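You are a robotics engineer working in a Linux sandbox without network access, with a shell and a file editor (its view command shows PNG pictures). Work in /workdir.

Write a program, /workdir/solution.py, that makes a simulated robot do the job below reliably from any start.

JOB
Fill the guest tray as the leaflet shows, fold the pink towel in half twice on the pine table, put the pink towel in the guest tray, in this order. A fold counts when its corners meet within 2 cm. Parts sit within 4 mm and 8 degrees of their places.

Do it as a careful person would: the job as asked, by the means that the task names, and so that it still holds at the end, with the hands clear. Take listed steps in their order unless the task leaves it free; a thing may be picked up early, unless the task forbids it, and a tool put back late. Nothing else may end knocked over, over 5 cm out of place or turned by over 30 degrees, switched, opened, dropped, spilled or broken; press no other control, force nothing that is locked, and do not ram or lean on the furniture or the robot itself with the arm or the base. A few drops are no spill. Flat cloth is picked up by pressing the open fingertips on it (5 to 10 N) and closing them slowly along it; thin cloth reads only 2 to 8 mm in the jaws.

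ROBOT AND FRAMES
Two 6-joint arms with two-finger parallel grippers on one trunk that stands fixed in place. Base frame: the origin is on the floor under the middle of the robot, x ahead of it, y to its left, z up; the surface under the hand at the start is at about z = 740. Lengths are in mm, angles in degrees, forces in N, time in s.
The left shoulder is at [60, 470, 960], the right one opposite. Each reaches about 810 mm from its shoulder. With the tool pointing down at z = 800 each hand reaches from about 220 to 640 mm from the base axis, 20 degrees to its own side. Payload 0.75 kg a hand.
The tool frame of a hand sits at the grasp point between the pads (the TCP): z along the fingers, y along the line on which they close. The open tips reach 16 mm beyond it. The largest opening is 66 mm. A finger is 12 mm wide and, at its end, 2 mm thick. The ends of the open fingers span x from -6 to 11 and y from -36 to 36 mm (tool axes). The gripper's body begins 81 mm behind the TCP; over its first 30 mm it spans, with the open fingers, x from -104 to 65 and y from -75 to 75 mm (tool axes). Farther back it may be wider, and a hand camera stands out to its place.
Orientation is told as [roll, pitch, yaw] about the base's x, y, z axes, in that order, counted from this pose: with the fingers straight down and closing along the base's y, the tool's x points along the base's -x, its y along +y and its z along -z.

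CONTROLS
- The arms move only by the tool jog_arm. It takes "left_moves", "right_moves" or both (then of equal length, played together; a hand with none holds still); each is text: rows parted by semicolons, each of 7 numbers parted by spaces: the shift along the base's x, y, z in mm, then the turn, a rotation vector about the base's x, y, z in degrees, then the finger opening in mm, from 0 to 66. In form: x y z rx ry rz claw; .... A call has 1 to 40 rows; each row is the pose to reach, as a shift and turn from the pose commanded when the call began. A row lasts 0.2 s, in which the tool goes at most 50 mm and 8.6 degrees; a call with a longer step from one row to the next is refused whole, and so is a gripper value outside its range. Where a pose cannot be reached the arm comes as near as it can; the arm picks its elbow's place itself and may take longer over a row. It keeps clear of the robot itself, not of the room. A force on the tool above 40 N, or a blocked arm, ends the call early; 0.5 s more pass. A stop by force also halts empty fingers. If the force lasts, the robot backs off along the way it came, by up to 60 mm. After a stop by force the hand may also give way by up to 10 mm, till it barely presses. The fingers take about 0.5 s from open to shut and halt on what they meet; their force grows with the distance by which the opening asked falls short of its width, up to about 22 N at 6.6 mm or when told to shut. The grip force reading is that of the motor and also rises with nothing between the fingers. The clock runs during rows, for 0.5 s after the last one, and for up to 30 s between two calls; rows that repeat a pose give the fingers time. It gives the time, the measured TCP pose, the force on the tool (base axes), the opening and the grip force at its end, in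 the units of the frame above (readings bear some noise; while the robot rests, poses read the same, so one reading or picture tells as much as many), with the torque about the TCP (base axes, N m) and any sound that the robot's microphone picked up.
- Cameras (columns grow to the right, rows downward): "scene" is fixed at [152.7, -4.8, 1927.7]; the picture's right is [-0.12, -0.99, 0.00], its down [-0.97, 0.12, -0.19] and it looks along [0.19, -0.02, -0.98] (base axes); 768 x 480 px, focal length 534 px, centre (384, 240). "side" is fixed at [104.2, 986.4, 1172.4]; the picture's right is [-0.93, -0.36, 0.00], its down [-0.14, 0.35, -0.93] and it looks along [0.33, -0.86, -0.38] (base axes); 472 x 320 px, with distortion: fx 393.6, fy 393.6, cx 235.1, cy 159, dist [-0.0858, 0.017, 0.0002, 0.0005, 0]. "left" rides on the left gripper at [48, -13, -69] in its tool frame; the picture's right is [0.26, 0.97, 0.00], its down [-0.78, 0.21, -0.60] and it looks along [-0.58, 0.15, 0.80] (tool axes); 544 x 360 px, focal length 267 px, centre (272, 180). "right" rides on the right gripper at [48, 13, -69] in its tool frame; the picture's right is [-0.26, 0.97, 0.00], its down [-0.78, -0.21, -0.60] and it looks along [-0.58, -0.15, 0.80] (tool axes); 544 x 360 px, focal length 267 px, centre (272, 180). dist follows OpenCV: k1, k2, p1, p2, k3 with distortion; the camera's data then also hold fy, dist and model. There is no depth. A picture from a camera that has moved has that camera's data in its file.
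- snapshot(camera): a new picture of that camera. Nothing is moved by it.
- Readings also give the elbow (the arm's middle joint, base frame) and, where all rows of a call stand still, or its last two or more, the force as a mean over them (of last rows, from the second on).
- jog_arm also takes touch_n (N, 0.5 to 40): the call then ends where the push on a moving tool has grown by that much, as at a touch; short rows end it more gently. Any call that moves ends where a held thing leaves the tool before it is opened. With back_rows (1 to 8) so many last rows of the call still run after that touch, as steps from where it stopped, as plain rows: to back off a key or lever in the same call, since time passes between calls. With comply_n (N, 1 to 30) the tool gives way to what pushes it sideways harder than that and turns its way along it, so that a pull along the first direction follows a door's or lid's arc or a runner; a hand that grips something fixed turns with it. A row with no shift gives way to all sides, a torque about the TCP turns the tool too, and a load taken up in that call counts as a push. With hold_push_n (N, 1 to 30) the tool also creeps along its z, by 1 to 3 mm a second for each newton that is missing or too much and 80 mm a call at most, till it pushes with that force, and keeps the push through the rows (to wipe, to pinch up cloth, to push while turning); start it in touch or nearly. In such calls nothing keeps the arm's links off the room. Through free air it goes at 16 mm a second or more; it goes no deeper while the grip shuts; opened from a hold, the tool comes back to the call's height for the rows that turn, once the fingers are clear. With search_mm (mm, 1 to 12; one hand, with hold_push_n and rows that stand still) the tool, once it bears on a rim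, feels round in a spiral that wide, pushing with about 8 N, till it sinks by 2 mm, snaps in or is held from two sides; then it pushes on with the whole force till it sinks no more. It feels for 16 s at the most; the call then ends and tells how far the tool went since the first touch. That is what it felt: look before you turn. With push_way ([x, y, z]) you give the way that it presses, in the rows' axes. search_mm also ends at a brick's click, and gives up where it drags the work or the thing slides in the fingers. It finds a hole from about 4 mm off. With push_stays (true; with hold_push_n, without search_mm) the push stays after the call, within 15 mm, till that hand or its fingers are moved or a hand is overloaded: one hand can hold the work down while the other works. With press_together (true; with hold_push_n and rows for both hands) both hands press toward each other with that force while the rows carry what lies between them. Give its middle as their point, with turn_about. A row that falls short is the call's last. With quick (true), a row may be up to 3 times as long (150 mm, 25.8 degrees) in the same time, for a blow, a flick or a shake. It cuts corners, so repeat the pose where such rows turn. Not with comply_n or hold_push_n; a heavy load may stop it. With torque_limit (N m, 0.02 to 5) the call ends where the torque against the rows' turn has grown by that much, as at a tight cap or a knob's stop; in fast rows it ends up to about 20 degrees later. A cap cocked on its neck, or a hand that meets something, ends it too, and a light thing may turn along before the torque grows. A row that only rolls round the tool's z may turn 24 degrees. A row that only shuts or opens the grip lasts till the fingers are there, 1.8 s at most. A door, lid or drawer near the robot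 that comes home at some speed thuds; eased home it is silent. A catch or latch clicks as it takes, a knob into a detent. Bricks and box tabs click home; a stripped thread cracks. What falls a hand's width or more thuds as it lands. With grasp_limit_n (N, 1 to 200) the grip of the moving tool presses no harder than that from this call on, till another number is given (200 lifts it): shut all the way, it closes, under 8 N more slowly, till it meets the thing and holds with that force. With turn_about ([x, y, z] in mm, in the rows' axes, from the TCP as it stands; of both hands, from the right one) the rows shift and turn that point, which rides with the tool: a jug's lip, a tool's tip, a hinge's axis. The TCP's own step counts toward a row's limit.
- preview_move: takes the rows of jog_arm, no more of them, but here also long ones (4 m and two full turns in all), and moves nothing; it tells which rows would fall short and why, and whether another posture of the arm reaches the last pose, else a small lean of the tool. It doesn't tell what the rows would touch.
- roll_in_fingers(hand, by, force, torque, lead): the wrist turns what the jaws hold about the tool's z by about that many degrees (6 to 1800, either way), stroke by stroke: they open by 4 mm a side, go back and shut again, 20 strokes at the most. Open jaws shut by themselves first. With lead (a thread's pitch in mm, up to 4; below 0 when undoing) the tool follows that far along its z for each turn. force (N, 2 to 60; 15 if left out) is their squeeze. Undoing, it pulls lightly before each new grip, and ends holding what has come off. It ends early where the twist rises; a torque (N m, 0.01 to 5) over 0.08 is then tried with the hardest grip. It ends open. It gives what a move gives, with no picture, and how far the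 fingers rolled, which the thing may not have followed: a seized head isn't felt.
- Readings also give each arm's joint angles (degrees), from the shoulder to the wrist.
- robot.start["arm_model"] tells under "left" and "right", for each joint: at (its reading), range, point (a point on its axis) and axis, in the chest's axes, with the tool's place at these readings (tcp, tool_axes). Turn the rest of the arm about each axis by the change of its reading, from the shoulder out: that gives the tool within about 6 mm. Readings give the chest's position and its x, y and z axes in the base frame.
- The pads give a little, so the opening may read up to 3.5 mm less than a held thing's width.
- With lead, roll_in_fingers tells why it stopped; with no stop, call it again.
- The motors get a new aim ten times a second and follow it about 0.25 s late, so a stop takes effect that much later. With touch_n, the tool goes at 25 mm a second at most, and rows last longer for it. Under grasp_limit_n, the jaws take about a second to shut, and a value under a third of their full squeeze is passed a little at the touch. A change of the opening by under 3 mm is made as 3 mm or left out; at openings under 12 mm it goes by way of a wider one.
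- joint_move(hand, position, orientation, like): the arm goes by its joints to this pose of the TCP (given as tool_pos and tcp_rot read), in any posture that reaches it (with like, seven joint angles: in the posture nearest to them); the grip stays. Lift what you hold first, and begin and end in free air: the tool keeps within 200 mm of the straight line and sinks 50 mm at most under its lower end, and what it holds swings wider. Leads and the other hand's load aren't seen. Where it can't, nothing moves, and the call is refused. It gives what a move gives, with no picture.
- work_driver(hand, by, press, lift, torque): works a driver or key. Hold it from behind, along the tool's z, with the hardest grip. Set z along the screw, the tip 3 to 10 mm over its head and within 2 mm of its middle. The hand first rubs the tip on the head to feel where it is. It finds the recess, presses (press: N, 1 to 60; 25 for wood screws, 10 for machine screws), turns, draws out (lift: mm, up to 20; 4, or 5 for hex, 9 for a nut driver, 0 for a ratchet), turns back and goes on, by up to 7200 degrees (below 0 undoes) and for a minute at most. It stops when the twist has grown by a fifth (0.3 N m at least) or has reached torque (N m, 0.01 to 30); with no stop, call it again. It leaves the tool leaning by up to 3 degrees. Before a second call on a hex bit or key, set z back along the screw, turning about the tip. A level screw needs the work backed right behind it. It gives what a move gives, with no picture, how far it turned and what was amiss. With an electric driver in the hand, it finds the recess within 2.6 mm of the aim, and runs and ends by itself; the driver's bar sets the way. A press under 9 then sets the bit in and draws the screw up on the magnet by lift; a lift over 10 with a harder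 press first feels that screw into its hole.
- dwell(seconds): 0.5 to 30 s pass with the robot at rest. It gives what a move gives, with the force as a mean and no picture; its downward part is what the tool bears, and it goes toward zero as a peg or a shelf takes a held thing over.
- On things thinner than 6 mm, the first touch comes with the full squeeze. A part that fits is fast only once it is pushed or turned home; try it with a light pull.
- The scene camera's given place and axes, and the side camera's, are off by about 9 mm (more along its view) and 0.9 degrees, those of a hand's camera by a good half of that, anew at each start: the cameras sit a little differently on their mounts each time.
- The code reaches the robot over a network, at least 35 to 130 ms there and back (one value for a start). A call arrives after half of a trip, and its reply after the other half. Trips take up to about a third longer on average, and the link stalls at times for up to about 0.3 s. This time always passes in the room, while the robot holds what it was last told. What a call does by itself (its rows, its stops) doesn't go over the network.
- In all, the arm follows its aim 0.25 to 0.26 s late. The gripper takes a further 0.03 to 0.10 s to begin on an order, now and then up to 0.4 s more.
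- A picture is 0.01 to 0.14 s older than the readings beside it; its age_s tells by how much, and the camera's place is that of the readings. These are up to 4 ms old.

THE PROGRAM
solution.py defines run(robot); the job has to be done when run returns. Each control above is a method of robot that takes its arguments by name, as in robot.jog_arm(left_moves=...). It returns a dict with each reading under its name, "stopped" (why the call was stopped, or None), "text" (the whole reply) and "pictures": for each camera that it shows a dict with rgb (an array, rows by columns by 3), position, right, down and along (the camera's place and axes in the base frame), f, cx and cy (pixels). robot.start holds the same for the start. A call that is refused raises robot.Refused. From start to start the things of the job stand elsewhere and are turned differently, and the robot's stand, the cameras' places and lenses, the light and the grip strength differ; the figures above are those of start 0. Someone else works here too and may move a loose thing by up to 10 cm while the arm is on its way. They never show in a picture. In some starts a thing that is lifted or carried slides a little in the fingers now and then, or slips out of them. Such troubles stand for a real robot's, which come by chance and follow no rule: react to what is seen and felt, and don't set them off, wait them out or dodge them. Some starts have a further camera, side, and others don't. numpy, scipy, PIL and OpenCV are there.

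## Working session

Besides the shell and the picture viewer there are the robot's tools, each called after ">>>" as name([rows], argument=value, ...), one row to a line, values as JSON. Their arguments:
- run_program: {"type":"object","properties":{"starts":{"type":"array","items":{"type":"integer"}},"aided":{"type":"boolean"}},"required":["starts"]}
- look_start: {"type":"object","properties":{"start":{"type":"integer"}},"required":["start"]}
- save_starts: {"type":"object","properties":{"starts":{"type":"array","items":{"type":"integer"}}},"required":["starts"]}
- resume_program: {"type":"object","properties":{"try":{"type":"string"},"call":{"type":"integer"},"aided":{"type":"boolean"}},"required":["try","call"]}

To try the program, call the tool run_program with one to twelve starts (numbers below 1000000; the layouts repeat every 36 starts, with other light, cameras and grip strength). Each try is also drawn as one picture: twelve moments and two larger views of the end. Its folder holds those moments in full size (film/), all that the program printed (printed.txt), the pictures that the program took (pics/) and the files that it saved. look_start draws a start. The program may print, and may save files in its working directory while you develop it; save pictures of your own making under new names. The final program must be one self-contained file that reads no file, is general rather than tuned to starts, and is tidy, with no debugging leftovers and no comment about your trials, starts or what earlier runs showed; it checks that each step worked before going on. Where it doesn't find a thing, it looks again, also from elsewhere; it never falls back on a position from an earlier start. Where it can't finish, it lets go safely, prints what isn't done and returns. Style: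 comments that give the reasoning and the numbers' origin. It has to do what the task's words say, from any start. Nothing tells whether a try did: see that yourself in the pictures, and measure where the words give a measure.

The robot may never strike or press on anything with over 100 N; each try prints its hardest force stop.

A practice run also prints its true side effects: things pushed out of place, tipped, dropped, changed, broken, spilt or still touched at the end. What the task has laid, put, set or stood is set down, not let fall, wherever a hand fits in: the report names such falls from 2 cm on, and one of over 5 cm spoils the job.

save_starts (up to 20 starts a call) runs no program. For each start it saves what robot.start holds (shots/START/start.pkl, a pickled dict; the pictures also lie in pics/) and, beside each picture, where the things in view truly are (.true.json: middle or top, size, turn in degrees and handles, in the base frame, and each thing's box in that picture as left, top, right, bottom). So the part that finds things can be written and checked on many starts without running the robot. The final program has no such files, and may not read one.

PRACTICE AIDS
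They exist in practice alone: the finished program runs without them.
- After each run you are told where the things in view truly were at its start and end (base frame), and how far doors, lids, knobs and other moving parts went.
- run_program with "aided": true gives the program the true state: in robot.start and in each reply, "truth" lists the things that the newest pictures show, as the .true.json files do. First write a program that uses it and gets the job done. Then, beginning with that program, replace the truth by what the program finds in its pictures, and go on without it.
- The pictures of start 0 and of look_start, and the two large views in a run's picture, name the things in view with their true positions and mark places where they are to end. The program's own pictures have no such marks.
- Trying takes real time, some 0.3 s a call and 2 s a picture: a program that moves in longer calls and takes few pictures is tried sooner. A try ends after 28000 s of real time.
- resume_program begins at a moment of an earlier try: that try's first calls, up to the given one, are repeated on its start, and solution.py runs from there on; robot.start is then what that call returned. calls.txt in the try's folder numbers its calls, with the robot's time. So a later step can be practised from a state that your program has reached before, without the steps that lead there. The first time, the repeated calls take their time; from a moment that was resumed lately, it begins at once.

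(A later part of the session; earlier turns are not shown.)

```bash
cd /workdir; cat src/50_parts.py
```

```text
# --------------------------------------------------------------------------
# Filling the tray
# --------------------------------------------------------------------------

# The leaflet's order. For each part: its width in the jaws, and the height at
# which the pads take it, so that the tips stay over the rim of its seat.
PARTS = {"soap dish": (56, 17.5), "guest soap": (40, 20), "tumbler": (56, 62),
         "guest shampoo": (30, 48), "guest lotion": (30, 48)}
PAD = np.array([2.5, 0.0, 10.0])         # the middle of the pads' ends, in tool axes
DISH_FLOOR, DISH_WALL = 4.0, 3.2
# Spreads, in tool axes, of a thing just gripped and of one that may have slid or swung.
GRIPPED, SLID = (1, 0.7, 0.7, 0.7, 1, 1.5), (6, 1, 8, 2, 12, 3)
NUDGED = (1.5, 1.5, 0, 0, 0, 0.5)        # in base axes, of a thing that may have been touched


class Grasp:
    """A way to take a thing: the tool's pose in the thing's frame."""

    def __init__(self, cost, point, axes, width, opening):
        self.cost, self.point, self.width, self.opening = cost, np.array(point, float), width, opening
        self.local = (self.point - axes @ PAD, axes)

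    def tool(self, pose):
        return compose(pose, self.local)


class Filler:
    """Brings the parts to their seats. Only the right hand reaches the tray,
    so the left one sets a part down between the arms for it."""

    def __init__(self, table):
        self.table, self.rig, self.world = table, table.rig, table.world
        self.gripped = 0.0                   # the opening at which the last thing was taken
        self.spurned = []                    # the hand's headings at which this part would not go in
        self.done = set()                    # the parts that have been seen in their seats

    def seat(self, thing):
        """The thing that this one sits in, its pose there, and the seat's depth."""
        if thing.name == "guest soap":
            dish = self.table.things["soap dish"]
            return dish, compose(dish.pose(), (DISH_FLOOR * UP, np.eye(3))), 20 - DISH_FLOOR
        tray = self.table.tray
        return tray, compose(tray.pose(), (np.array([*POCKETS[thing.name][0], POCKET_Z]), np.eye(3))), BOARD_Z - POCKET_Z

    def is_seated(self, thing):
        """Judged at its top, which is what the pictures show and which tells a lean too."""
        if thing.name == "guest soap" and self.table.things["soap dish"].local is None:
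            return False
        p, axes = relative(self.seat(thing)[1], thing.pose())
        off = p + thing.solid[:, 2].max() * (axes[:, 2] - UP)
        askew = abs(wrap(heading(axes[:, 0]), 180)) if thing.name in OBLONG else 0
        # The soap's round edges tell its lean to 5 degrees only. But on the dish's rim it would lean by 15.
        lean = np.degrees(np.arccos(min(1, axes[2, 2]))) - 4 * (thing.name == "guest soap")
        # A round thing has 1.5 mm of play in its pocket; on the rim, its top would be 8 mm off or more.
        # Once a part has passed, only a gross change counts, as the scene camera errs by 3 mm.
        slack = 2 if thing in self.done else 1
        return max(norm(off[:2]), abs(off[2])) < slack * (3.2 if thing.name in OBLONG else 5) and max(askew, lean) < slack * 6

    @staticmethod
    def lower_edge(thing):
        """The way toward the edge that a thing stands on, in its own axes."""
        return min((toward(angle) for angle in range(0, 360, 90)), key=lambda way: thing.pose()[1][2] @ way)

    def grasps(self, thing, final):
        """The ways to take a thing. For the seat they must be neat; for a
        handover an oblong thing may be taken askew, and the dish by a wall."""
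        width, height = PARTS[thing.name]
        turns, tilts = range(0, 360, 180 if thing.name in OBLONG else 15), range(-16, 25 if final else 49, 8)
        if thing.name == "guest soap" and norm(thing.place - self.seat(thing)[1][0]) < 15:
            height, tilts = 24.5, (0,)       # in the dish, only its top can be had
        if thing.on_edge:
            # The jaws close on the two faces, at the upper edge.
            down, size = self.lower_edge(thing), thing.solid.max(0)
            for side, tilt, along, gap in itertools.product((-1, 1), range(-32, 33, 8), (-0.7, 0, 0.7), (28, 12)):
                ahead = rot_z(tilt) @ down
                point = size * (0.5 * UP - down + along * np.cross(UP, down)) + 8 * down
                if not final:
                    yield Grasp(0.5 * abs(tilt) + 20 * abs(along) - 0.3 * (gap - 28), point,
                                np.array([side * np.cross(UP, ahead), side * UP, ahead]).T, size[2], size[2] + gap)
            return
        if not thing.upright:
            # The jaws close level across it, and the tool leans one way to take it and the other way to stand it up.
            up = heading(thing.pose()[1][2])
            for side, tilt, along, out, opening in itertools.product((-1, 1), range(10, 81, 10), (0, 15), (0, 4), (OPEN, width + 12)):
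                axes = tool_axes(up + 90 + 90 * side, side * tilt)
                point = (height - along) * UP + out * thing.pose()[1][2]
                if not final:
                    yield Grasp(0.3 * abs(tilt - 45) + along + 3 * out + 0.3 * (OPEN - opening), point, axes, width, min(opening, OPEN))
            return
        ways = [(0, turn, [0, 0, height], width, min(OPEN, width + 26)) for turn in turns]
        if not final and thing.name == "guest soap" and len(tilts) > 1:
            ways = [(abs(askew), turn + askew, [0, 0, 14], width, OPEN) for turn in turns for askew in range(-30, 31, 10)]
        if not final and thing.name == "soap dish":
            for turn, askew, side in itertools.product(range(0, 360, 90), range(-30, 31, 15), (-1, 1)):
                wall = toward(turn + 90) * side * (np.array([42.5, 28, 0]) - DISH_WALL / 2)
                ways.append((40 + abs(askew), turn + askew, wall + 16 * UP, DISH_WALL, 28))
        for (cost, turn, point, width, opening), tilt in itertools.product(ways, tilts):
            yield Grasp(cost + 0.5 * abs(tilt - 3), point, tool_axes(turn, tilt), width, opening)

    def strain(self, hand, pose, opening, heights):
        """The cost of a tool pose: a twisted wrist, a stretched arm and things
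        close by all count. It is infinite where the pose cannot be had."""
        if not (hand.can_reach(*pose) and hand.can_reach(*raised(pose, 50))):
            return np.inf
        q, points = hand.joints(*pose), gripper_points(hand, opening)
        blocked = [self.table.clearance(points, pose, one) < 3 for one in heights]
        if blocked[0]:
            return np.inf
        return 0.08 * abs(q[5]) + 0.1 * abs(q[3]) + 1.5 * max(0, 55 - q[2]) + 15 * sum(blocked)

    def surroundings(self, thing, seated):
        """Height maps with wider and wider margins. At its seat the fingers
        go in beside the walls, for which the heights in PARTS allow."""
        without = [thing, self.table.tray, self.seat(thing)[0]] if seated else [thing]
        # The towel gives way round a thing that has fallen onto it.
        heap = 0 if thing.dropped and self.world.heap[cells(thing.place)] else HEAP_HEIGHT
        return [self.table.heights(without, margin, heap) for margin in (4, 8, 16, 28)]

    def turns(self, thing, pose):
        """The poses that are as good as this one."""
        return [(pose[0], pose[1] @ rot_z(turn)) for turn in range(0, 360, 180 if thing.name in OBLONG else 15)]

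    def transfer(self, hand, thing, start, here, targets, there, final):
        """The cheapest way for a hand to take a thing from the pose `start`
        to one of the (cost, pose) targets: its cost, the grasp and the target."""
        best, onward = (np.inf, None, None), {}
        costs = [(grasp.cost + self.strain(hand, grasp.tool(start), grasp.opening, here), grasp)
                 for grasp in self.grasps(thing, final)]
        for cost, grasp in sorted(costs, key=lambda pair: pair[0]):
            if cost + min([np.inf] + [more for more, _ in targets]) >= best[0]:
                break
            # How a round thing is put down depends on the tool's lean alone.
            key = grasp if thing.name in OBLONG else round(grasp.local[1][2, 0], 2)
            if key not in onward:
                onward[key] = min(((more + self.strain(hand, grasp.tool(pose), grasp.width + 10, there), pose)
                                   for more, target in targets for pose in self.turns(thing, target)), key=lambda pair: pair[0])
            if cost + onward[key][0] < best[0]:
                best = (cost + onward[key][0], grasp, onward[key][1])
        return best

    def plan(self, thing):
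        """The next move for this thing: the hand, what it takes, its grasp, and
        where it sets that down, which is None for the seat."""
        left, right = self.rig.hands
        seat = self.seat(thing)[1]
        at_seat, around = self.surroundings(thing, True), self.surroundings(thing, False)
        here = at_seat if norm(thing.place - seat[0]) < 15 and thing.upright else around
        cost, grasp, _ = self.transfer(right, thing, thing.pose(), here, [(0, seat)], at_seat, True)
        if cost < 90:
            return right, thing, grasp, None
        plans = [(cost, right, grasp, None)]
        spots = [(place, rot_z(right.bearing(place) + turn)) for place in self.free_spots(thing, (left, right), 45)
                 for turn in ((-40, 0, 40) if thing.name in OBLONG else (0,))]
        if thing.on_edge:
            # It is stood on that edge again, leaning halfway to its base, and from there it falls flat.
            leaning = rot_vec(45 * np.cross(UP, self.lower_edge(thing)))
            spots = [(0, (place - (thing.solid @ leaning[2]).min() * UP, rot_z(yaw) @ leaning))
                     for place in self.free_spots(thing, (left, right), 60, 0.2) for yaw in range(0, 360, 45)]
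        else:
            spots = [(self.transfer(right, thing, spot, around, [(20, seat)], at_seat, True)[0], spot) for spot in spots]
        plans += [(cost, hand, grasp, spot) for hand in (left, right)
                  for cost, grasp, spot in [self.transfer(hand, thing, thing.pose(), here, spots, around, False)]]
        cost, hand, grasp, spot = min(plans, key=lambda plan: plan[0])
        if cost < np.inf:
            return hand, thing, grasp, spot
        # Another part is in the way: the nearest one is moved to where there is room.
        loose = [other for other in map(self.table.things.get, PARTS)
                 if other is not thing and other.local is not None and not self.is_seated(other)]
        for other in sorted(loose, key=lambda other: norm(other.place - thing.place)):
            around = self.surroundings(other, False)
            for hand in (left, right):
                spots = [(0, (place, rot_z(other.yaw))) for place in self.free_spots(other, (hand,), 110, 0.1)]
                cost, grasp, spot = self.transfer(hand, other, other.pose(), around, spots, around, False)
                if cost < np.inf and norm(other.place - thing.place) < 220:
                    return hand, other, grasp, spot
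        raise Failed("no way was found to take it to the tray")

    def free_spots(self, thing, hands, wanted, nearby=0.0):
        """Some places on the bare table that these hands reach, if possible with
        so much room. `nearby` is the cost of each millimetre from the thing."""
        table = self.table
        room = CELL * ndimage.distance_transform_edt(table.top & (table.heights([thing], 0) == TABLE_Z))
        room -= np.linalg.norm(thing.solid[:, :2], axis=1).max()
        cost = np.where(room < 8, np.inf, 2 * np.maximum(wanted - room, 0))
        cost += nearby * np.linalg.norm(GROUND - thing.place, axis=-1)
        for hand in hands:
            # The upright tool reaches 570 mm, a leaning one 690.
            away = np.linalg.norm(GROUND[..., :2] - hand.shoulder[:2], axis=-1)
            cost += np.where((away > 690) | (away < 260), np.inf, np.maximum(away - 530, 0))
        spots = []
        while len(spots) < 5 and cost.min() < np.inf:
            spots.append(GROUND[np.unravel_index(cost.argmin(), cost.shape)])
            cost[np.linalg.norm(GROUND - spots[-1], axis=-1) < 40] = np.inf
        return spots

    def glance(self, hand, thing=None):
        """Look with this hand and fit all that stands about, but for `thing`."""
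        view = self.world.look(hand.name)
        fitted = [other for other in self.table.things.values()
                  if other is not thing and other.local is not None and not other.holder
                  and self.world.fit(view, other, least=0.12 if other is self.table.tray else 0.35)]
        return view, fitted

    def pick(self, hand, thing, grasp):
        """Close in on the thing, looking twice on the way, and lift it."""
        rig, world = self.rig, self.world
        planned = thing.pose()
        pose = grasp.tool(planned)
        over = thing.corners()[:, 2].max() - (pose[0] + pose[1] @ PAD)[2] + 16
        self.table.travel({hand: (pose[0] + (over + 10) * UP - 45 * pose[1][:, 2], pose[1], grasp.opening)})
        for height in (over, 0):
            view, _ = self.glance(hand, thing)
            if not self.table.follow(view, thing, thing.place):
                thing.local = None
                raise Failed("the %s is not where it was" % thing.name)
            if norm(thing.place - planned[0]) > 25 or thing.pose()[1][:, 2] @ planned[1][:, 2] < 0.9:
                raise Failed("the %s has been moved" % thing.name)
            if self.is_seated(thing):
                self.done.add(thing)
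                raise Failed("the %s looks seated from close by, but not from afar" % thing.name)
            pose = grasp.tool(thing.pose())
            if height == 0:
                rig.settle(hand, raised(pose, over), max(1.5, (grasp.opening - grasp.width) / 5))
            rig.move({hand: [raised(pose, height)]}, 18)
        rig.settle(hand, pose, 1.5, 2)
        rig.expect({hand: pose})
        # Gently up to the thing, then with the full force.
        rig.play({hand: [(*hand.pose(), opening) for opening in (*np.linspace(hand.opening, grasp.width - 2, 4)[1:], 0)]}, False)
        if not max(1.5, grasp.width - 4.5) < hand.width < 1.3 * grasp.width + 3:
            world.loosen([thing], NUDGED)
            raise Failed("the fingers missed the %s" % thing.name)
        # The jaws have centred it between them and, unless they stay wide, squared it to them.
        p, axes = relative(hand.pose(), thing.pose())
        taken = p + axes @ grasp.point
        if thing.on_edge:
            axes = rot_vec(np.degrees(np.cross(axes[:, 2], [0, np.sign(axes[1, 2]), 0]))) @ axes
        elif thing.name in OBLONG and hand.width < grasp.width + 1.5:
            axes = rot_vec(wrap(heading(axes.T @ [0, 1, 0]), 90) * axes[:, 2]) @ axes
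        thing.local, thing.holder = (taken * [1, 0, 1] - axes @ grasp.point, axes), hand
        world.doubt(thing, GRIPPED)
        self.gripped = hand.width
        rig.move({hand: [raised(hand.pose(), 15 if thing.upright else 40)]}, 8)
        self.check_hold(world.look(hand.name), thing)

    def check_hold(self, view, thing):
        """Make sure that the thing is still held, and fit it; a slide is allowed
        for only if it does not fit as it was."""
        hand, world = thing.holder, self.world
        if self.rig.stopped or hand.width < max(1.5, self.gripped - 6):
            raise Failed("the %s has slipped" % thing.name)
        first, cov = thing.local, world.cov.copy()
        for spread in (None, SLID):
            if spread:
                world.doubt(thing, spread)
            if world.fit(view, thing, 0.7):
                log('   hold',hand.width,relative(first,thing.local)[0],turn_between(first[1],thing.local[1]))
                return
        # Reflections can spoil part of the outline, and a wall grip hides most of it.
        world.cov = cov
        world.fit(view, thing, 0.4)
        log('   hold unseen',hand.width)

    def carrying(self, thing, target):
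        """The tool pose that brings the held thing to the target pose."""
        return compose(target, inverse(thing.local))

    def carry(self, hand, thing, goal):
        """Travel with a load in stages of 45 mm, feeling the grip after each: a
        bottle that has slid down to its cap would drag the tray along."""
        last = hand.pose()
        for corner in self.table.route(hand, goal, 13, self.table.heights(margin=16)) + [goal]:
            stages = rows_needed(last, corner, 45, 40)
            for k in range(1, stages + 1):
                if norm(corner[0] - last[0]) + norm(turn_between(last[1], corner[1])) > 2:
                    self.rig.move({hand: [blend(last, corner, k / stages)]}, 24)
                if self.rig.stopped or hand.width < max(1.5, self.gripped - 6):
                    raise Failed("the %s has slipped" % thing.name)
            last = corner
        self.rig.expect({hand: goal})

    def let_go(self, hand, thing, opening, fall=0.0):
        """Open where the thing stands, rise clear of it, and see it stand."""
        thing.local, thing.holder, held = (thing.place - fall * UP, rot_z(thing.yaw)), None, hand.width
        thing.dropped = False
        for _ in range(4):
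            self.rig.grip({hand: min(OPEN, held + opening)}, relax=not fall)
            if hand.width > held + 2.5:
                break
            # The tips have wedged in the seat and would lift it: try 3 mm higher.
            self.rig.grip({hand: 0})
            self.rig.move({hand: [raised(hand.pose(), 3)]})
        rise = thing.corners()[:, 2].max() - hand.place[2] + TIP
        self.rig.move({hand: [raised(hand.pose(), max(rise, 0) + 25)]}, 12)
        z, spread = self.world.footing(thing.place)
        if z == TABLE_Z:
            thing.local = (at_height(thing.place, z), thing.local[1])
        self.world.doubt(thing, np.minimum(spread, (4, 4, 2, 2, 2, 4)))
        self.table.follow(self.glance(hand, thing)[0], thing, thing.place)

    def set_down(self, hand, thing, spot):
        self.carry(hand, thing, raised(self.carrying(thing, spot), 15))
        self.check_hold(self.glance(hand)[0], thing)
        self.rig.move({hand: [raised(self.carrying(thing, spot), height) for height in (6, -3)]}, 6, free=False)
        if thing.on_edge:
            # The lower finger is drawn out from under it.
            self.rig.grip({hand: hand.width + 20}, 3, relax=True)
            self.rig.move({hand: [(hand.place - 35 * level(hand.axes[:, 2]), hand.axes)]}, 6)
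            thing.local, thing.holder = (at_height(thing.place, TABLE_Z), rot_z(thing.yaw)), None
            self.world.doubt(thing, STANDING)
        else:
            self.let_go(hand, thing, 24)

    def insert(self, hand, thing):
        """Steer the thing over its seat by the hand's camera, which shows both, and lower it in."""
        rig, world, tray = self.rig, self.world, self.table.tray
        _, seat, depth = self.seat(thing)
        heights = self.surroundings(thing, True)
        # A shadow beside the tray can pass for its edge, so a new attempt is made with a new view.
        turn = np.argmin([self.strain(hand, pose, hand.width + 10, heights)
                          + sum(20 for old in self.spurned if abs(wrap(heading(pose[1][:, 1]) - old)) < 40)
                          for pose in (self.carrying(thing, pose) for pose in self.turns(thing, seat))])
        inside = [tray] + [other for other in map(self.table.things.get, PARTS) if other.local is not None and self.is_seated(other)]

        def over(height, aside=0):
            p, axes = self.turns(thing, self.seat(thing)[1])[turn]
            return self.carrying(thing, (p + aside + height * UP, axes))

        def look():
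            view, fitted = self.glance(hand)
            self.check_hold(view, thing)
            return fitted

        self.carry(hand, thing, over(max(depth + 14, 32)))
        if not set(inside) & set(look()):
            view = world.look("scene")
            if not any(world.fit(view, other) for other in inside):
                raise Failed("the tray is not where it was")
        for aside in [np.zeros(3)] * 3 + [1.6 * toward(angle) for angle in (180, 0, 60, 240, 120, 300)]:
            if not hand.can_reach(*over(0)) and norm(turn_between(over(0)[1], hand.axes)) > 4:
                break    # it has swung in the jaws
            rig.approach(hand, over(depth + 3, aside))
            look()
            if rig.settle(hand, over(depth + 3, aside), 0.9) > 1.6:
                continue
            log('   above',relative(self.seat(thing)[1],thing.pose())[0])
            # Fingers that open below the seat's rim wedge in it, so the thing may have to fall a few millimetres.
            tips = -(thing.local[1].T @ (thing.local[0] - TIP * UP))[2]
            fall = max(0.0, depth + (5.5 if thing.name == "guest soap" else 2) - tips)
            # A first short way in tells whether it stands on the rim, before much force builds up.
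            height = hand.place[2]
            rig.move({hand: [over(depth - 4, aside)]}, 2.5, free=False)
            log('   first',height-hand.place[2])
            if height - hand.place[2] > 4.2:
                rig.move({hand: [over(fall if fall > 2 else fall - 2.5, aside)]}, 3, free=fall > 2)
            world.loosen(inside, NUDGED)
            for other in inside[1:]:
                world.loosen([other], 0.2 * np.array(NUDGED))
            look()
            log('   down',relative(self.seat(thing)[1],thing.pose())[0],fall)
            off = thing.place - self.seat(thing)[1][0]
            if norm(off[:2]) < 3 and off[2] < fall + (2.3 if thing.name == "soap dish" else 3.3):
                self.let_go(hand, thing, 5 if thing.name == "guest soap" else 7, fall)
                log('   released',relative(self.seat(thing)[1],thing.pose())[0])
                self.spurned = []
                return
        self.spurned.append(heading(hand.axes[:, 1]))
        raise Failed("the %s does not go into its seat" % thing.name)

    def put_aside(self, hand, thing):
        """Stand a held thing on the bare table, right below it if there is room."""
        if hand.width < self.gripped - 6:
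            # Only a bottle's cap is that much narrower; its middle is 72 mm up.
            p, axes = thing.local
            thing.local = (p + axes[:, 2] * (axes[:, 2] @ (PAD - p) - 72), axes)
            self.gripped = hand.width
        heights = self.surroundings(thing, False)
        places = [at_height(thing.place, TABLE_Z)] + self.free_spots(thing, (hand,), 30, 0.5)
        spots = [(self.strain(hand, self.carrying(thing, pose), hand.width + 24, heights) + 0.5 * norm(place - thing.place), pose)
                 for place in places for pose in self.turns(thing, (place, rot_z(thing.yaw)))
                 if self.table.clearance(thing.solid, raised(pose, 1), heights[1]) > 0 and self.table.top[cells(place)]]
        self.set_down(hand, thing, min(spots, key=lambda spot: spot[0])[1])

    def recover(self):
        """After a mishap: put down what is still held, and open."""
        for thing in self.table.things.values():
            hand, thing.handled = thing.holder, True
            if hand and hand.width > 1.5 and not self.rig.stopped:
                try:
                    self.put_aside(hand, thing)
                except (Failed, ValueError) as failure:
                    log('FAILED aside',failure)
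            if thing.holder:
                thing.dropped = True
                z, spread = self.world.footing(thing.place, True)
                if hand.width > 1.5 and thing.upright and not self.rig.stopped:
                    self.rig.move({hand: [raised(hand.pose(), z - thing.place[2])]}, 6, free=False)
                thing.local, thing.holder = (at_height(thing.place, z), rot_z(thing.yaw)), None
                self.world.doubt(thing, spread)
        for hand in self.rig.hands:
            if hand.opening == 0:
                self.rig.grip({hand: min(OPEN, hand.width + 12)})

    def tell_faces(self, dish):
        """Standing on its edge, the dish has the same outline from both sides. But along
        its hollow side the shade changes in steps. Turns the belief the right way round."""
        steps, down, size = {}, self.lower_edge(dish), dish.solid.max(0)
        across = np.linspace(-0.93, 0.93, 40)[:, None] * np.cross(UP, down)
        for side in (1, -1):
            face = size * (across - np.linspace(0, 0.6, 7)[:, None, None] * down + (side > 0) * UP)
            facing = heading(-side * dish.local[1][:, 2])
            poses = [(hand, self.table.look_pose(hand, dish.place, tool_axes(facing + turn, tilt), 220))
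                     for turn in (0, -30, 30, -55, 55) for tilt in (20, 0) for hand in self.rig.hands]
            for hand, pose in [(hand, pose) for hand, pose in poses if hand.can_reach(*pose)][:1]:
                self.table.park(*(other for other in self.rig.hands if other is not hand))
                self.table.travel({hand: (*pose, OPEN)}, 40)
                view = self.world.look(hand.name)
                self.world.fit(view, dish)
                shade = sample(view.light, view.project(face @ dish.local[1].T + dish.place))
                steps[side] = np.median(np.abs(shade[:, 2:] - shade[:, :-2]).max(1))
        log('   faces',steps)
        # A side that could not be seen counts as halfway between the two kinds.
        if steps.get(-1, 0.33) > steps.get(1, 0.33):
            dish.local = compose(dish.local, (size[2] * UP, rot_y(180)))

    def bring(self, thing, seen):
        """Move a thing one step nearer to its seat."""
        if thing.dropped or not (seen and thing.upright):
            self.table.search(thing)
            if self.is_seated(thing):
                self.done.add(thing)
                return
        if thing.name == "soap dish" and thing.local[1][2, 2] < 0.2:
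            self.tell_faces(thing)
        hand, taken, grasp, spot = self.plan(thing)
        log('PLAN',taken.name,hand.name,'tilt %.0f'%np.degrees(np.arccos(-grasp.local[1][2,2])),'w',grasp.width,'spot',spot and spot[0],'' if taken.upright else 'LYING')
        self.pick(hand, taken, grasp)
        if spot:
            self.set_down(hand, taken, spot)
        else:
            self.insert(hand, thing)

    def fill(self):
        """Work on the first part that is not in its seat, until all are."""
        parts, trouble, tries = list(map(self.table.things.get, PARTS)), "it keeps being moved", []
        while True:
            view = self.table.overview()
            seen = [thing for thing in self.table.things.values() if self.table.follow(view, thing)]
            loose = [thing for thing in parts if thing.local is None or not self.is_seated(thing)
                     or thing not in seen and thing not in self.done]
            self.done = set(parts) - set(loose)
            if not loose:
                return
            tries.append(loose[0])
            if tries.count(loose[0]) > 12:
                raise Failed("the %s is not in its place: %s" % (loose[0].name, trouble))
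            try:
                # Nothing is carried about while another part may stand in the way unseen.
                for other in loose[1:]:
                    if other not in seen:
                        with contextlib.suppress(Failed):
                            self.table.search(other)
                self.bring(loose[0], loose[0] in seen)
            except Failed as failure:
                trouble = str(failure)
                log('FAILED',trouble)
                self.recover()
```

```bash
cd /workdir; cat src/30_vision.py
```

```text
# --------------------------------------------------------------------------
# Pictures
# --------------------------------------------------------------------------

def ramp(v, low, high):
    return np.clip((v - low) / (high - low), 0, 1)


def grown(mask, px):
    return cv2.dilate(mask.astype(np.uint8), cv2.getStructuringElement(cv2.MORPH_ELLIPSE, (2 * px + 1,) * 2)) > 0


def blobs(mask, least=1):
    """The mask's connected parts of at least so many pixels, largest first."""
    count, labels, stats, _ = cv2.connectedComponentsWithStats(mask.astype(np.uint8))
    areas = stats[1:, cv2.CC_STAT_AREA]
    return [labels == k + 1 for k in np.argsort(-areas)[:25] if areas[k] >= least]


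def sample(image, uv):
    return ndimage.map_coordinates(image, [uv[..., 1], uv[..., 0]], order=1, mode="nearest")


def compose(a, b):
    """The pose b, given in the frame a, in the frame that a is given in."""
    return a[0] + a[1] @ b[0], a[1] @ b[1]


def relative(a, b):
    """The pose b as seen from the pose a."""
    return a[1].T @ (b[0] - a[0]), a[1].T @ b[1]


def inverse(a):
    return -a[1].T @ a[0], a[1].T


def raised(pose, by):
    return pose[0] + by * UP, pose[1]


def given_pose(picture):
    axes = np.array([picture["right"], picture["down"], picture["along"]], float).T
    return np.array(picture["position"], float), Rotation.from_matrix(axes).as_matrix()


class Body:
    """A camera or a thing. Its pose is kept in the base frame or, while it
    has a holder, in that hand's tool frame."""

    def __init__(self, name, pose=None, holder=None):
        self.name, self.local, self.holder = name, pose, holder
        self.shape, self.solid = SHAPES.get(name), SOLIDS.get(name)
        self.handled = self.dropped = False

    @property
    def on_edge(self):
        return self.name in OBLONG and self.local is not None and not self.upright

    @property
    def pieces(self):
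        """On its edge, a thing shows all of its outline."""
        return [Piece(self.shape[0].colour, [self.solid])] if self.on_edge else self.shape

    def nudged(self, d):
        return self.local[0] + d[:3], rot_vec(d[3:]) @ self.local[1]

    def pose(self):
        return compose(self.holder.pose(), self.local) if self.holder else self.local

    @property
    def place(self):
        return self.pose()[0]

    @property
    def yaw(self):
        return heading(self.pose()[1][:, 0])

    @property
    def upright(self):
        return self.pose()[1][2, 2] > 0.8

    def corners(self):
        """The points of its solid, in the base frame."""
        p, axes = self.pose()
        return self.solid @ axes.T + p

    def stances(self):
        """The ways it may be turned. Of those that look alike, the one nearest
        to the last is taken, since a grasp may be planned on it."""
        last = self.yaw if self.local is not None and self.upright else 0
        if self.name == "guest tray":
            return [rot_z(yaw) for yaw in range(-45, 46, 3)]
        if self.name not in OBLONG:      # once touched, it may have toppled
            return [rot_z(last)] + [rot_z(yaw) @ rot_y(90) for yaw in range(0, 360 * self.handled, 12)]
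        # Once dropped, it may stand on a side or an end, or lean on something.
        tipped = [rot_vec(turn) for turn in ([90, 0, 0], [65, 0, 0], [42, 0, 0], [0, 90, 0])] * self.dropped
        return ([rot_z(last + yaw) for yaw in range(-90, 90, 10)]
                + [rot_z(yaw) @ axes for yaw in range(0, 360, 10) for axes in tipped])


class View:
    """One picture. Colours are taken as log ratios and counted from the
    wood's, which cancels the camera's cast, the light and the shadows."""

    def __init__(self, picture, camera):
        self.camera, self.hand = camera, camera.holder
        self.f = picture["f"]
        self.centre = np.array([picture["cx"], picture["cy"]]) - 0.5
        self.q = self.hand and self.hand.q
        self.rgb = picture["rgb"]
        r, g, b = self.planes = cv2.split(cv2.GaussianBlur(self.rgb.astype(np.float32), (0, 0), 0.6) + 8)
        tones = np.stack([np.log(r / g), np.log(b / g), np.log((r + g + b) / 3)])
        self.size = np.array(r.shape[::-1])
        if camera.wood is None:
            camera.wood = self.wood_tones(tones)
        self.red, self.blue, self.light = tones - camera.wood[:, None, None]
        self.maps = {}

    def wood_tones(self, tones):
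        """The commonest warm, light colour on the table ahead of the robot."""
        uv = np.stack(np.meshgrid(*map(np.arange, self.size)), -1)
        ground = self.hit(uv, TABLE_Z)
        ahead = (np.abs(ground[..., 0] - 580) < 300) & (np.abs(ground[..., 1]) < 550)
        warm = ahead & (tones[0] - tones[1] > 0.2) & (tones[1] < -0.1)
        return np.median(tones[:, warm & (tones[2] > np.median(tones[2, warm]) - 0.2)], axis=1)

    def likeness(self, colour):
        """How much each pixel has of a colour, mostly from 0 to 1. The limits
        lie between the clusters that the things form in (red, blue, light)."""
        if colour not in self.maps:
            red, blue, light = self.red, self.blue, self.light
            self.maps[colour] = np.float32({
                "dark": lambda: -1.5 * np.exp(light),
                "brown": lambda: ramp(light, -0.3, -0.6) * ramp(red, -0.1, 0.0) * ramp(blue, 0.6, 0.45),
                "white": lambda: ramp(blue - red, 0.05, 0.45) * ramp(red, 0.06, -0.04) * ramp(red, -0.55, -0.35)
                * ramp(light, -0.9, -0.55),
                "yellow": lambda: ramp(blue, -0.05, -0.35) * ramp(red + 0.15 * blue, 0.08, -0.02) * ramp(light, -1.35, -0.6),
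                "orange": lambda: ramp(red - blue, 0.1, 0.5) * ramp(red, -0.04, 0.04) * ramp(blue, 0.05, -0.05)
                * ramp(light, -1.5, -1.0),
                "teal": lambda: ramp(red, -0.2, -0.7) * ramp(blue, 0.0, 0.2),
                "purple": lambda: ramp(blue - 0.7 * np.abs(red - 0.08), 0.3, 0.7),
                "pink": lambda: ramp(blue, 0.05, 0.3) * ramp(red, -0.05, 0.07) * ramp(blue - 0.7 * red, 0.62, 0.5)
                * ramp(light + 2 * blue + red, 0.15, 0.5),
                "robot": lambda: (light < -0.7) & (red < 0.03) & (red > -0.45) & (blue > 0.1) & (blue < 0.6),
                "wood": lambda: (np.abs(red) < 0.12) & (np.abs(blue - 0.02) < 0.16) & (light > -0.7),
            }[colour]())
        return self.maps[colour]

    def sharpen(self, uv, normals):
        """A likeness puts an edge up to 2 px toward its darker side. This is the
        way from there, along the normal, to where the plain colours change."""
        line, way = np.arange(-2, 2.01, 0.5), np.zeros(len(uv))
        for _ in range(3):
            at = uv[:, None] + (way[:, None] + line)[..., None] * normals[:, None]
            change = np.diff(np.stack([sample(plane, at) for plane in self.planes], -1), axis=1)
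            weight = np.maximum(np.einsum("ijk,ik->ij", change, change.sum(1)), 1e-3) ** 2
            way = np.clip(way + weight @ (line[1:] - 0.25) / weight.sum(1), -2, 2)
        return way

    def carrier(self, d=0.0):
        return self.hand.tool(self.q + self.hand.zero + d) if self.hand else (np.zeros(3), np.eye(3))

    def pose(self):
        return compose(self.carrier(), self.camera.local)

    def pixels(self, points):
        """Where points given in the camera's own frame appear."""
        return points[..., :2] / np.maximum(points[..., 2:], 1.0) * self.f + self.centre

    def project(self, points):
        eye, axes = self.pose()
        return self.pixels((np.asarray(points) - eye) @ axes)

    def hit(self, uv, z):
        """Where the rays through these pixels come down to the height z."""
        eye, axes = self.pose()
        flat = (np.asarray(uv, float) - self.centre) / self.f
        rays = np.concatenate([flat, np.ones_like(flat[..., :1])], -1) @ axes.T
        return eye + rays * (z - eye[2]) / np.minimum(rays[..., 2:], -1e-3)

    def within(self, uv, margin=3):
        return ((uv > margin) & (uv < self.size - 1 - margin)).all(-1)

    def shows(self, thing):
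        """Whether a thing's colour fills the place where it is believed to be."""
        p, axes = thing.pose()
        uv = self.project(np.vstack([piece.points for piece in thing.pieces]) @ axes.T + p)
        inside = cv2.fillConvexPoly(np.zeros(self.size[::-1], np.uint8), cv2.convexHull(np.int32(uv.round())), 1) > 0
        return inside.any() and self.likeness(thing.pieces[0].colour)[inside].mean() > 0.35

    def outline(self, pieces, pose):
        """Points along the outlines of a thing at this pose in the camera's
        frame: in the thing's frame, with their outward normals in the picture."""
        hulls, points, normals = [], [], []
        for piece in pieces:
            piece = piece.beyond(pose[1][2], 8 - pose[0][2])
            if piece is None:
                continue
            uv = self.pixels(piece.points @ pose[1].T + pose[0])
            order = cv2.convexHull(uv.astype(np.float32), returnPoints=False)[:, 0]
            hulls.append(uv[order].astype(np.float32))
            a, b = order, np.roll(order, -1)
            keep = ~(piece.cut[a] & piece.cut[b])
            a, b = a[keep], b[keep]
            lengths = np.linalg.norm(uv[b] - uv[a], axis=1)
            ends = np.cumsum(lengths)
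            along = np.arange(0.5, lengths.sum() - 0.1, np.clip(lengths.sum() / 70, 1.5, 7))
            k = np.searchsorted(ends, along)
            t = (1 - (ends[k] - along) / lengths[k])[:, None]
            near, far = (piece.points[end[k]] @ pose[1][2:].T + pose[0][2] for end in (a, b))
            t = t * near / (t * near + (1 - t) * far)    # evenly spaced in the picture
            points.append(piece.points[a[k]] * (1 - t) + piece.points[b[k]] * t)
            normals.append(unit(uv[b[k]] - uv[a[k]])[:, ::-1] * [1, -1])
        if not points:
            return np.zeros((0, 3)), np.zeros((0, 2))
        points, normals = np.vstack(points), np.vstack(normals)
        if len(pieces) == len(POCKETS) + 1:
            # The tray's walls hide the edges of its pockets from a low eye.
            eye = -pose[1].T @ pose[0]
            rim = points + (eye - points) * (TRAY_HEIGHT - BOARD_Z) / (eye[2] - BOARD_Z)
            shown = (np.abs(points[:, 2] - BOARD_Z) > 0.01) | (np.abs(rim - BOARD[0])[:, :2] < BOARD[1]).all(1)
        else:
            outside = self.pixels(points @ pose[1].T + pose[0]) + normals
            shown = np.array([all(cv2.pointPolygonTest(hull, tuple(p), False) < 0 for hull in hulls)
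                              for p in outside], bool)
        return points[shown], normals[shown]


# --------------------------------------------------------------------------
# What the robot believes: its own errors and the things' poses
# --------------------------------------------------------------------------

# Spreads (three shifts in mm, three turns in degrees) of a thing that has just been found or put down.
STANDING, TIPPED = (60, 60, 0.3, 0.2, 0.2, 15), (60, 60, 2, 8, 8, 15)
# The share of each joint's error that changes with the posture, in degrees, and the way it takes to change.
SAG, SAG_WAY = 0.15, 200.0
SHIFT = (7, 7, 4, 0, 0, 0)


class World:
    """A Kalman filter over the joints' offsets, the cameras' mounts and the
    things' poses. Each outline that is fitted to a picture improves them all,
    so the arms' errors of several degrees are learnt as the work goes on."""

    def __init__(self, rig):
        self.rig = rig
        start = rig.robot.start["pictures"]
        self.cameras = {"scene": Body("scene", given_pose(start["scene"]))}
        self.told_mounts = {hand: relative(hand.tool(hand.q), given_pose(start[hand.name])) for hand in rig.hands}
        self.cameras.update({hand.name: Body(hand.name, mount, hand) for hand, mount in self.told_mounts.items()})
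        self.things = {name: Body(name) for name in SHAPES}
        self.fingers = {hand: Body("fingers", (np.zeros(3), np.eye(3)), hand) for hand in rig.hands}
        blocks = [*self.cameras.values(), *self.things.values(), *self.fingers.values(),
                  *itertools.product(rig.hands, ("offset", "sag", "shift")), "swell"]
        self.block = {key: slice(6 * k, 6 * k + 6) for k, key in enumerate(blocks)}
        self.cov = np.zeros((6 * len(blocks),) * 2)
        # The errors' sizes are those that the robot's description gives.
        for camera in self.cameras.values():
            camera.wood = None
            self.doubt(camera, (6, 4, 7, 0.4, 0.4, 0.4) if camera.holder else (9, 9, 16, 0.8, 0.8, 0.8))
        for hand in rig.hands:
            self.doubt((hand, "offset"), (0.6, 0.6, 0.8, 2, 2, 2))
            self.doubt((hand, "sag"), (SAG,) * 6)
            self.doubt((hand, "shift"), SHIFT)
        self.sag = {hand: np.zeros(6) for hand in rig.hands}
        self.last_seen_from = {hand: hand.place for hand in rig.hands}
        # Maps of the table: where the towel may lie under a thing, and what the leaflet covers.
        self.heap = self.leaflet = np.zeros(GROUND.shape[:2], bool)
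        self.scene = None                    # the scene camera's last view with the arms out of the way

    def doubt(self, key, spread):
        """Forget what was known about a block, but for its mean."""
        k = self.block[key]
        self.cov[k], self.cov[:, k] = 0, 0
        self.cov[k, k] = np.diag(np.square(spread))

    def loosen(self, things, spread):
        """Allow for some things having been nudged as one."""
        together = np.zeros((len(self.cov), 6))
        for thing in things:
            together[self.block[thing]] = np.eye(6)
            together[self.block[thing]][:3, 3:] = np.radians(np.cross(np.eye(3), thing.place - things[0].place)).T
        self.cov += together @ np.diag(np.square(spread)) @ together.T

    def look(self, name):
        return self.take_in(name, self.rig.robot.snapshot(camera=name)["pictures"][name])

    def take_in(self, name, picture):
        hand = self.cameras[name].holder
        if hand:
            # The camera's pose is told more finely, and later, than the tool's.
            p, axes = compose(given_pose(picture), inverse(self.told_mounts[hand]))
            q = hand.joints(p + hand.shift, axes, hand.q)
            if q is not None and np.abs(q - hand.q).max() < 1:
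                hand.q = q
        view = View(picture, self.cameras[name])
        if hand:
            place = view.carrier()[0]
            kept = 0.98 * np.exp(-norm(place - self.last_seen_from[hand]) / SAG_WAY)
            self.last_seen_from[hand] = place
            k = self.block[hand, "sag"]
            self.cov[k] *= kept
            self.cov[:, k] *= kept
            self.cov[k, k] += (1 - kept ** 2) * SAG ** 2 * np.eye(6)
            hand.zero = hand.zero - (1 - kept) * self.sag[hand]
            self.sag[hand] = kept * self.sag[hand]
            self.fingers[hand].shape = finger_pair(hand.width)
        return view

    def seen_pose(self, view, thing, d=None):
        """A thing's pose in the camera's frame, with the belief changed by d."""
        d = np.zeros(len(self.cov)) if d is None else d
        eye, pose = view.camera.nudged(d[self.block[view.camera]]), thing.nudged(d[self.block[thing]])
        if thing.holder is not view.hand:
            if view.hand:
                offset, sag, shift = (d[self.block[view.hand, kind]] for kind in ("offset", "sag", "shift"))
                eye = compose(view.carrier(offset + sag), eye)
                eye = eye[0] + shift[:3], eye[1]
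            if thing.holder:
                pose = compose(thing.holder.pose(), pose)
        return relative(eye, pose)

    def hidden(self, view, thing):
        """The pixels where the robot or another thing may cover this one."""
        cover = np.zeros(view.size[::-1], np.uint8)
        if thing.name != "fingers":
            cover |= cv2.morphologyEx(np.uint8(view.likeness("robot")), cv2.MORPH_OPEN, np.ones((3, 3)))
        if thing.name == "guest tray":
            cover |= view.likeness("pink") > 0.5
        depth = norm(self.seen_pose(view, thing)[0])
        for other in [*self.things.values(), self.fingers.get(view.hand)]:
            if other is None or other is thing or other.local is None or other.name == "guest tray":
                continue
            p, axes = self.seen_pose(view, other)
            if thing.name == "guest tray" or other.holder or norm(p) < depth:
                for points in [piece.points for piece in other.pieces] if other.solid is None else [other.solid]:
                    seen = points @ axes.T + p
                    if seen[:, 2].min() > 8:
                        cv2.fillConvexPoly(cover, cv2.convexHull(np.int32(view.pixels(seen).round())), 1)
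        return grown(cover, 4 if view.hand else 2)

    def match(self, view, thing, span, hidden=None):
        """Slide the thing's outline over the picture by up to `span` pixels.
        Returns the best contrast across it, and that shift."""
        pose = self.seen_pose(view, thing)
        points, normals = view.outline(thing.pieces, pose)
        uv = view.pixels(points @ pose[1].T + pose[0])
        shown = view.within(uv)
        if hidden is not None:
            shown &= sample(np.float32(hidden), uv) < 0.5
        if shown.sum() < 10:
            return 0.0, np.zeros(2)
        uv, normals = uv[shown], normals[shown]
        image, best = view.likeness(thing.pieces[0].colour), np.zeros(2)
        for step, reach in ((max(1.0, span / 12), span), (0.5, max(1.0, span / 12))):
            line = np.arange(-reach, reach + 0.01, step)
            shifts = best + np.stack(np.meshgrid(line, line), -1).reshape(-1, 2)
            at, across = uv + shifts[:, None], normals * max(1.5, step)
            scores = np.clip(sample(image, at - across) - sample(image, at + across), -0.5, 0.7).mean(1)
            best = shifts[scores.argmax()]
        return scores.max(), best

    def fit(self, view, thing, share=0.55, least=0.2):
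        """Fit the thing's outline to the picture's edges. The belief is updated
        only if edges lie along `share` of what is not hidden and `least` of
        the whole, and the change is plausible. Returns whether it was."""
        # Blur and the colour's limits shift a whole outline in or out, so its size tells little.
        self.doubt("swell", (0.5, 0, 0, 0, 0, 0))
        keys = ["swell", view.camera, thing] + [key for key in self.block if isinstance(key, tuple) and key[0] is view.hand]
        free = np.concatenate([np.arange(len(self.cov))[self.block[key]] for key in keys])
        free = free[np.diag(self.cov)[free] > 0]
        prior = self.cov[np.ix_(free, free)]
        image, hidden = view.likeness(thing.pieces[0].colour), self.hidden(view, thing)
        d = np.zeros(len(self.cov))
        for round_, reach in enumerate((7, 5, 4, 3, 2.5, 2.5)):
            pose = self.seen_pose(view, thing, d)
            points, normals = view.outline(thing.pieces, pose)
            seen = points @ pose[1].T + pose[0]
            uv = view.pixels(seen) + d[free[0]] * normals
            shown, whole = view.within(uv), len(uv)
            if shown.sum() < 12:
                return False
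            points, normals, seen, uv = points[shown], normals[shown], seen[shown], uv[shown]
            slopes = [np.ones(len(uv))]
            for k in free[1:]:
                p, axes = self.seen_pose(view, thing, d + 0.01 * (np.arange(len(d)) == k))
                slopes.append(((view.pixels(points @ axes.T + p) - view.pixels(seen)) * normals).sum(1) / 0.01)
            slopes = np.array(slopes).T
            shift = np.zeros(2)
            if round_ == 0:
                spread = np.sqrt(np.einsum("ij,jk,ik->i", slopes, prior, slopes).max())
                shift = self.match(view, thing, np.clip(3 * spread, 3, 48 if view.hand else 10), hidden)[1]
            offsets, found = nearest_edges(image, uv + shift, normals, reach if view.hand else 0.6 * reach)
            if view.hand:    # in the scene's coarse picture, shadows lie too close to the edges
                offsets += view.sharpen(uv + shift + offsets[:, None] * normals, normals)
            offsets += normals @ shift
            column, row = np.clip(uv + shift, 0, view.size - 1).round().astype(int).T
            shown = ~hidden[row, column] & view.within(uv + shift)
            found &= shown
            if found.sum() < 12:
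                return False
            # An edge is good to 0.4 px and a shape to 0.2 mm; neighbours err alike, so 20 count at most.
            noise = np.hypot(0.4, 0.2 * view.f / seen[:, 2])
            misfit = offsets - normals @ shift
            for _ in range(3):
                weights = found / (1 + (misfit / (noise * reach / 2)) ** 2) / noise ** 2 / max(1, found.sum() / 20)
                information = slopes.T @ (weights[:, None] * slopes)
                step = np.linalg.solve(information + np.linalg.inv(prior),
                                       slopes.T @ (weights * (offsets + slopes @ d[free])))
                misfit = offsets - slopes @ (step - d[free])
            d[free] = step
        good = found & (np.abs(misfit) < 2.5 * noise)
        pull = np.linalg.solve(prior, d[free])
        self.last = dict(uv=uv, normals=normals, offsets=offsets, good=good, shown=shown, chi=pull @ d[free], misfit=misfit, points=points, swell=d[free[0]])
        if good.sum() < max(12, share * shown.sum(), min(least * whole, 45)) or pull @ d[free] > 45:
            return False
        link = self.cov[:, free].copy()
        self.cov -= link @ np.linalg.solve(np.eye(len(free)) + information @ prior, information) @ link.T
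        self.cov = (self.cov + self.cov.T) / 2
        self.correct(link @ pull)
        return True

    def correct(self, d):
        for key, k in self.block.items():
            if isinstance(key, tuple):
                hand, kind = key
                if kind == "shift":
                    hand.shift, hand.shoulder = hand.shift + d[k][:3], hand.shoulder + d[k][:3]
                else:
                    hand.zero = hand.zero + d[k]
                if kind == "sag":
                    self.sag[hand] = self.sag[hand] + d[k]
            elif isinstance(key, Body) and key.local is not None:
                key.local = key.nudged(d[k])

    def find_fingers(self, view):
        """The first fit of the fingers, which tells where their camera sits.
        It may be 20 mm off along its view, which makes them a quarter larger."""
        camera, fingers = view.camera, self.fingers[view.hand]
        p, axes = camera.local
        trials = []
        for depth in range(-21, 22, 3):
            camera.local = (p + depth * axes[:, 2], axes)
            for span in (48, 8):
                score, shift = self.match(view, fingers, span)
                # A shift in the picture is mostly one of the camera across its view.
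                away = (TIP * UP - camera.local[0]) @ axes[:, 2]
                camera.local = (camera.local[0] - axes[:, :2] @ shift * away / view.f, axes)
            trials.append((score, camera.local))
        camera.local = max(trials, key=lambda trial: trial[0])[1]
        if self.fit(view, fingers, 0.75):
            return True
        camera.local = (p, axes)
        return False

    def footing(self, place, dropped=False):
        """The height at which a thing would stand here, and the spread of its pose."""
        tray = self.things["guest tray"]
        outside = np.inf if tray.local is None else (np.abs(relative(tray.local, (place, DOWN))[0][:2]) - TRAY_HALF).max()
        # What has fallen may lie askew on the towel or across a wall of the tray.
        if dropped and (self.heap[cells(place)] or outside < 20):
            return TABLE_Z + 17, (60, 60, 15, 12, 12, 15)
        if outside < 0:
            return TABLE_Z + 8, (60, 60, 4, 3, 3, 15)
        return TABLE_Z, STANDING

    def find(self, view, thing, near=None):
        """Look for a thing anywhere on the table, or within 160 mm of `near`:
        try its outline at each patch of its colour. Returns whether it is there."""
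        tray = thing.name == "guest tray"
        top = thing.solid[:, 2].max()
        before, trials, stances = (thing.local, thing.holder, self.cov.copy()), [], thing.stances()
        colour = "brown" if tray else thing.shape[0].colour
        thing.holder = None
        for blob in blobs(view.likeness(colour) > 0.5, 15):
            middle = np.argwhere(blob).mean(0)[::-1]
            z, spread = (TABLE_Z, STANDING) if tray else self.footing(view.hit(middle, TABLE_Z + 0.8 * top), thing.dropped)
            place = at_height(view.hit(middle, z + 0.8 * top), z)
            if (not (150 < place[0] < 850 and abs(place[1]) < 800) or self.leaflet[cells(place)]
                    or near is not None and norm(place - near) > 160):
                continue
            corners = view.project(np.vstack([piece.points for piece in thing.shape]) + place)
            size = blob.sum() / cv2.contourArea(cv2.convexHull(np.float32(corners)))
            # The walls have white patches too, but no wood round them, and the tray's gloss is darker than the wood.
            around = grown(blob, 7) & ~grown(blob, 3) & ~(view.likeness("robot") > 0)
            wooden = np.max([view.likeness(other) for other in ("wood", "brown", "pink")], 0)[around].sum() > 0.5 * around.sum()
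            dull = colour == "white" and z > TABLE_Z and np.median(view.light[blob]) < -0.3
            if not 0.15 < size < 2.5 or near is None and z == TABLE_Z and not wooden or dull:
                continue
            for axes in stances:
                head, upright = 0.8 * top * axes[:, 2], axes[2, 2] > 0.8
                height = z + head[2] - (thing.solid @ axes[2]).min()
                thing.local = (view.hit(middle, height) - head, axes)
                score, shift = self.match(view, thing, np.clip(0.5 * np.sqrt(blob.sum()), 4, 40))
                thing.local = (view.hit(middle + shift, height) - head, axes)
                # One outline fits a flat thing as well as a tipped one that is nearer, so a second view has to agree.
                second = self.match(self.scene, thing, 2)[0] if thing.dropped and view.hand else 0
                trials.append((score * (1 if upright else 0.9) + second, thing.local, np.maximum(spread, TIPPED) if thing.on_edge else spread))
        for score, thing.local, spread in sorted(trials, key=lambda trial: -trial[0])[:2]:
            self.doubt(thing, spread)
            log('    trial %.2f'%score,np.int32(thing.place),thing.local[1][:,2]*10) if thing.dropped else 0
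            if score > 0.2 and self.fit(view, thing, least=0.45):
                return True
        thing.local, thing.holder, self.cov = before
        return False


def nearest_edges(image, uv, normals, reach):
    """Along each normal, the offset of the steepest fall within `reach`
    pixels, to a fraction of a pixel, and whether there is a clear one."""
    line = np.arange(-reach - 1, reach + 1.01, 0.5)
    profile = sample(image, uv[:, None] + line[:, None] * normals[:, None])
    fall, line = profile[:, :-3] - profile[:, 3:], (line[:-3] + line[3:]) / 2
    rows = np.arange(len(uv))
    k = np.clip((fall * np.exp(-0.5 * (line / reach) ** 2)).argmax(1), 1, len(line) - 2)
    for _ in range(2):
        k = np.clip(k + (fall[rows, k + 1] > fall[rows, k]) - (fall[rows, k - 1] > fall[rows, k]), 1, len(line) - 2)
    a, b, c = (fall[rows, k + i] for i in (-1, 0, 1))
    offsets = line[k] + 0.5 * np.clip((a - c) / (2 * np.minimum(a - 2 * b + c, -1e-6)), -1, 1)
    return offsets, (b > 0.08) & (b >= a) & (b >= c)
```

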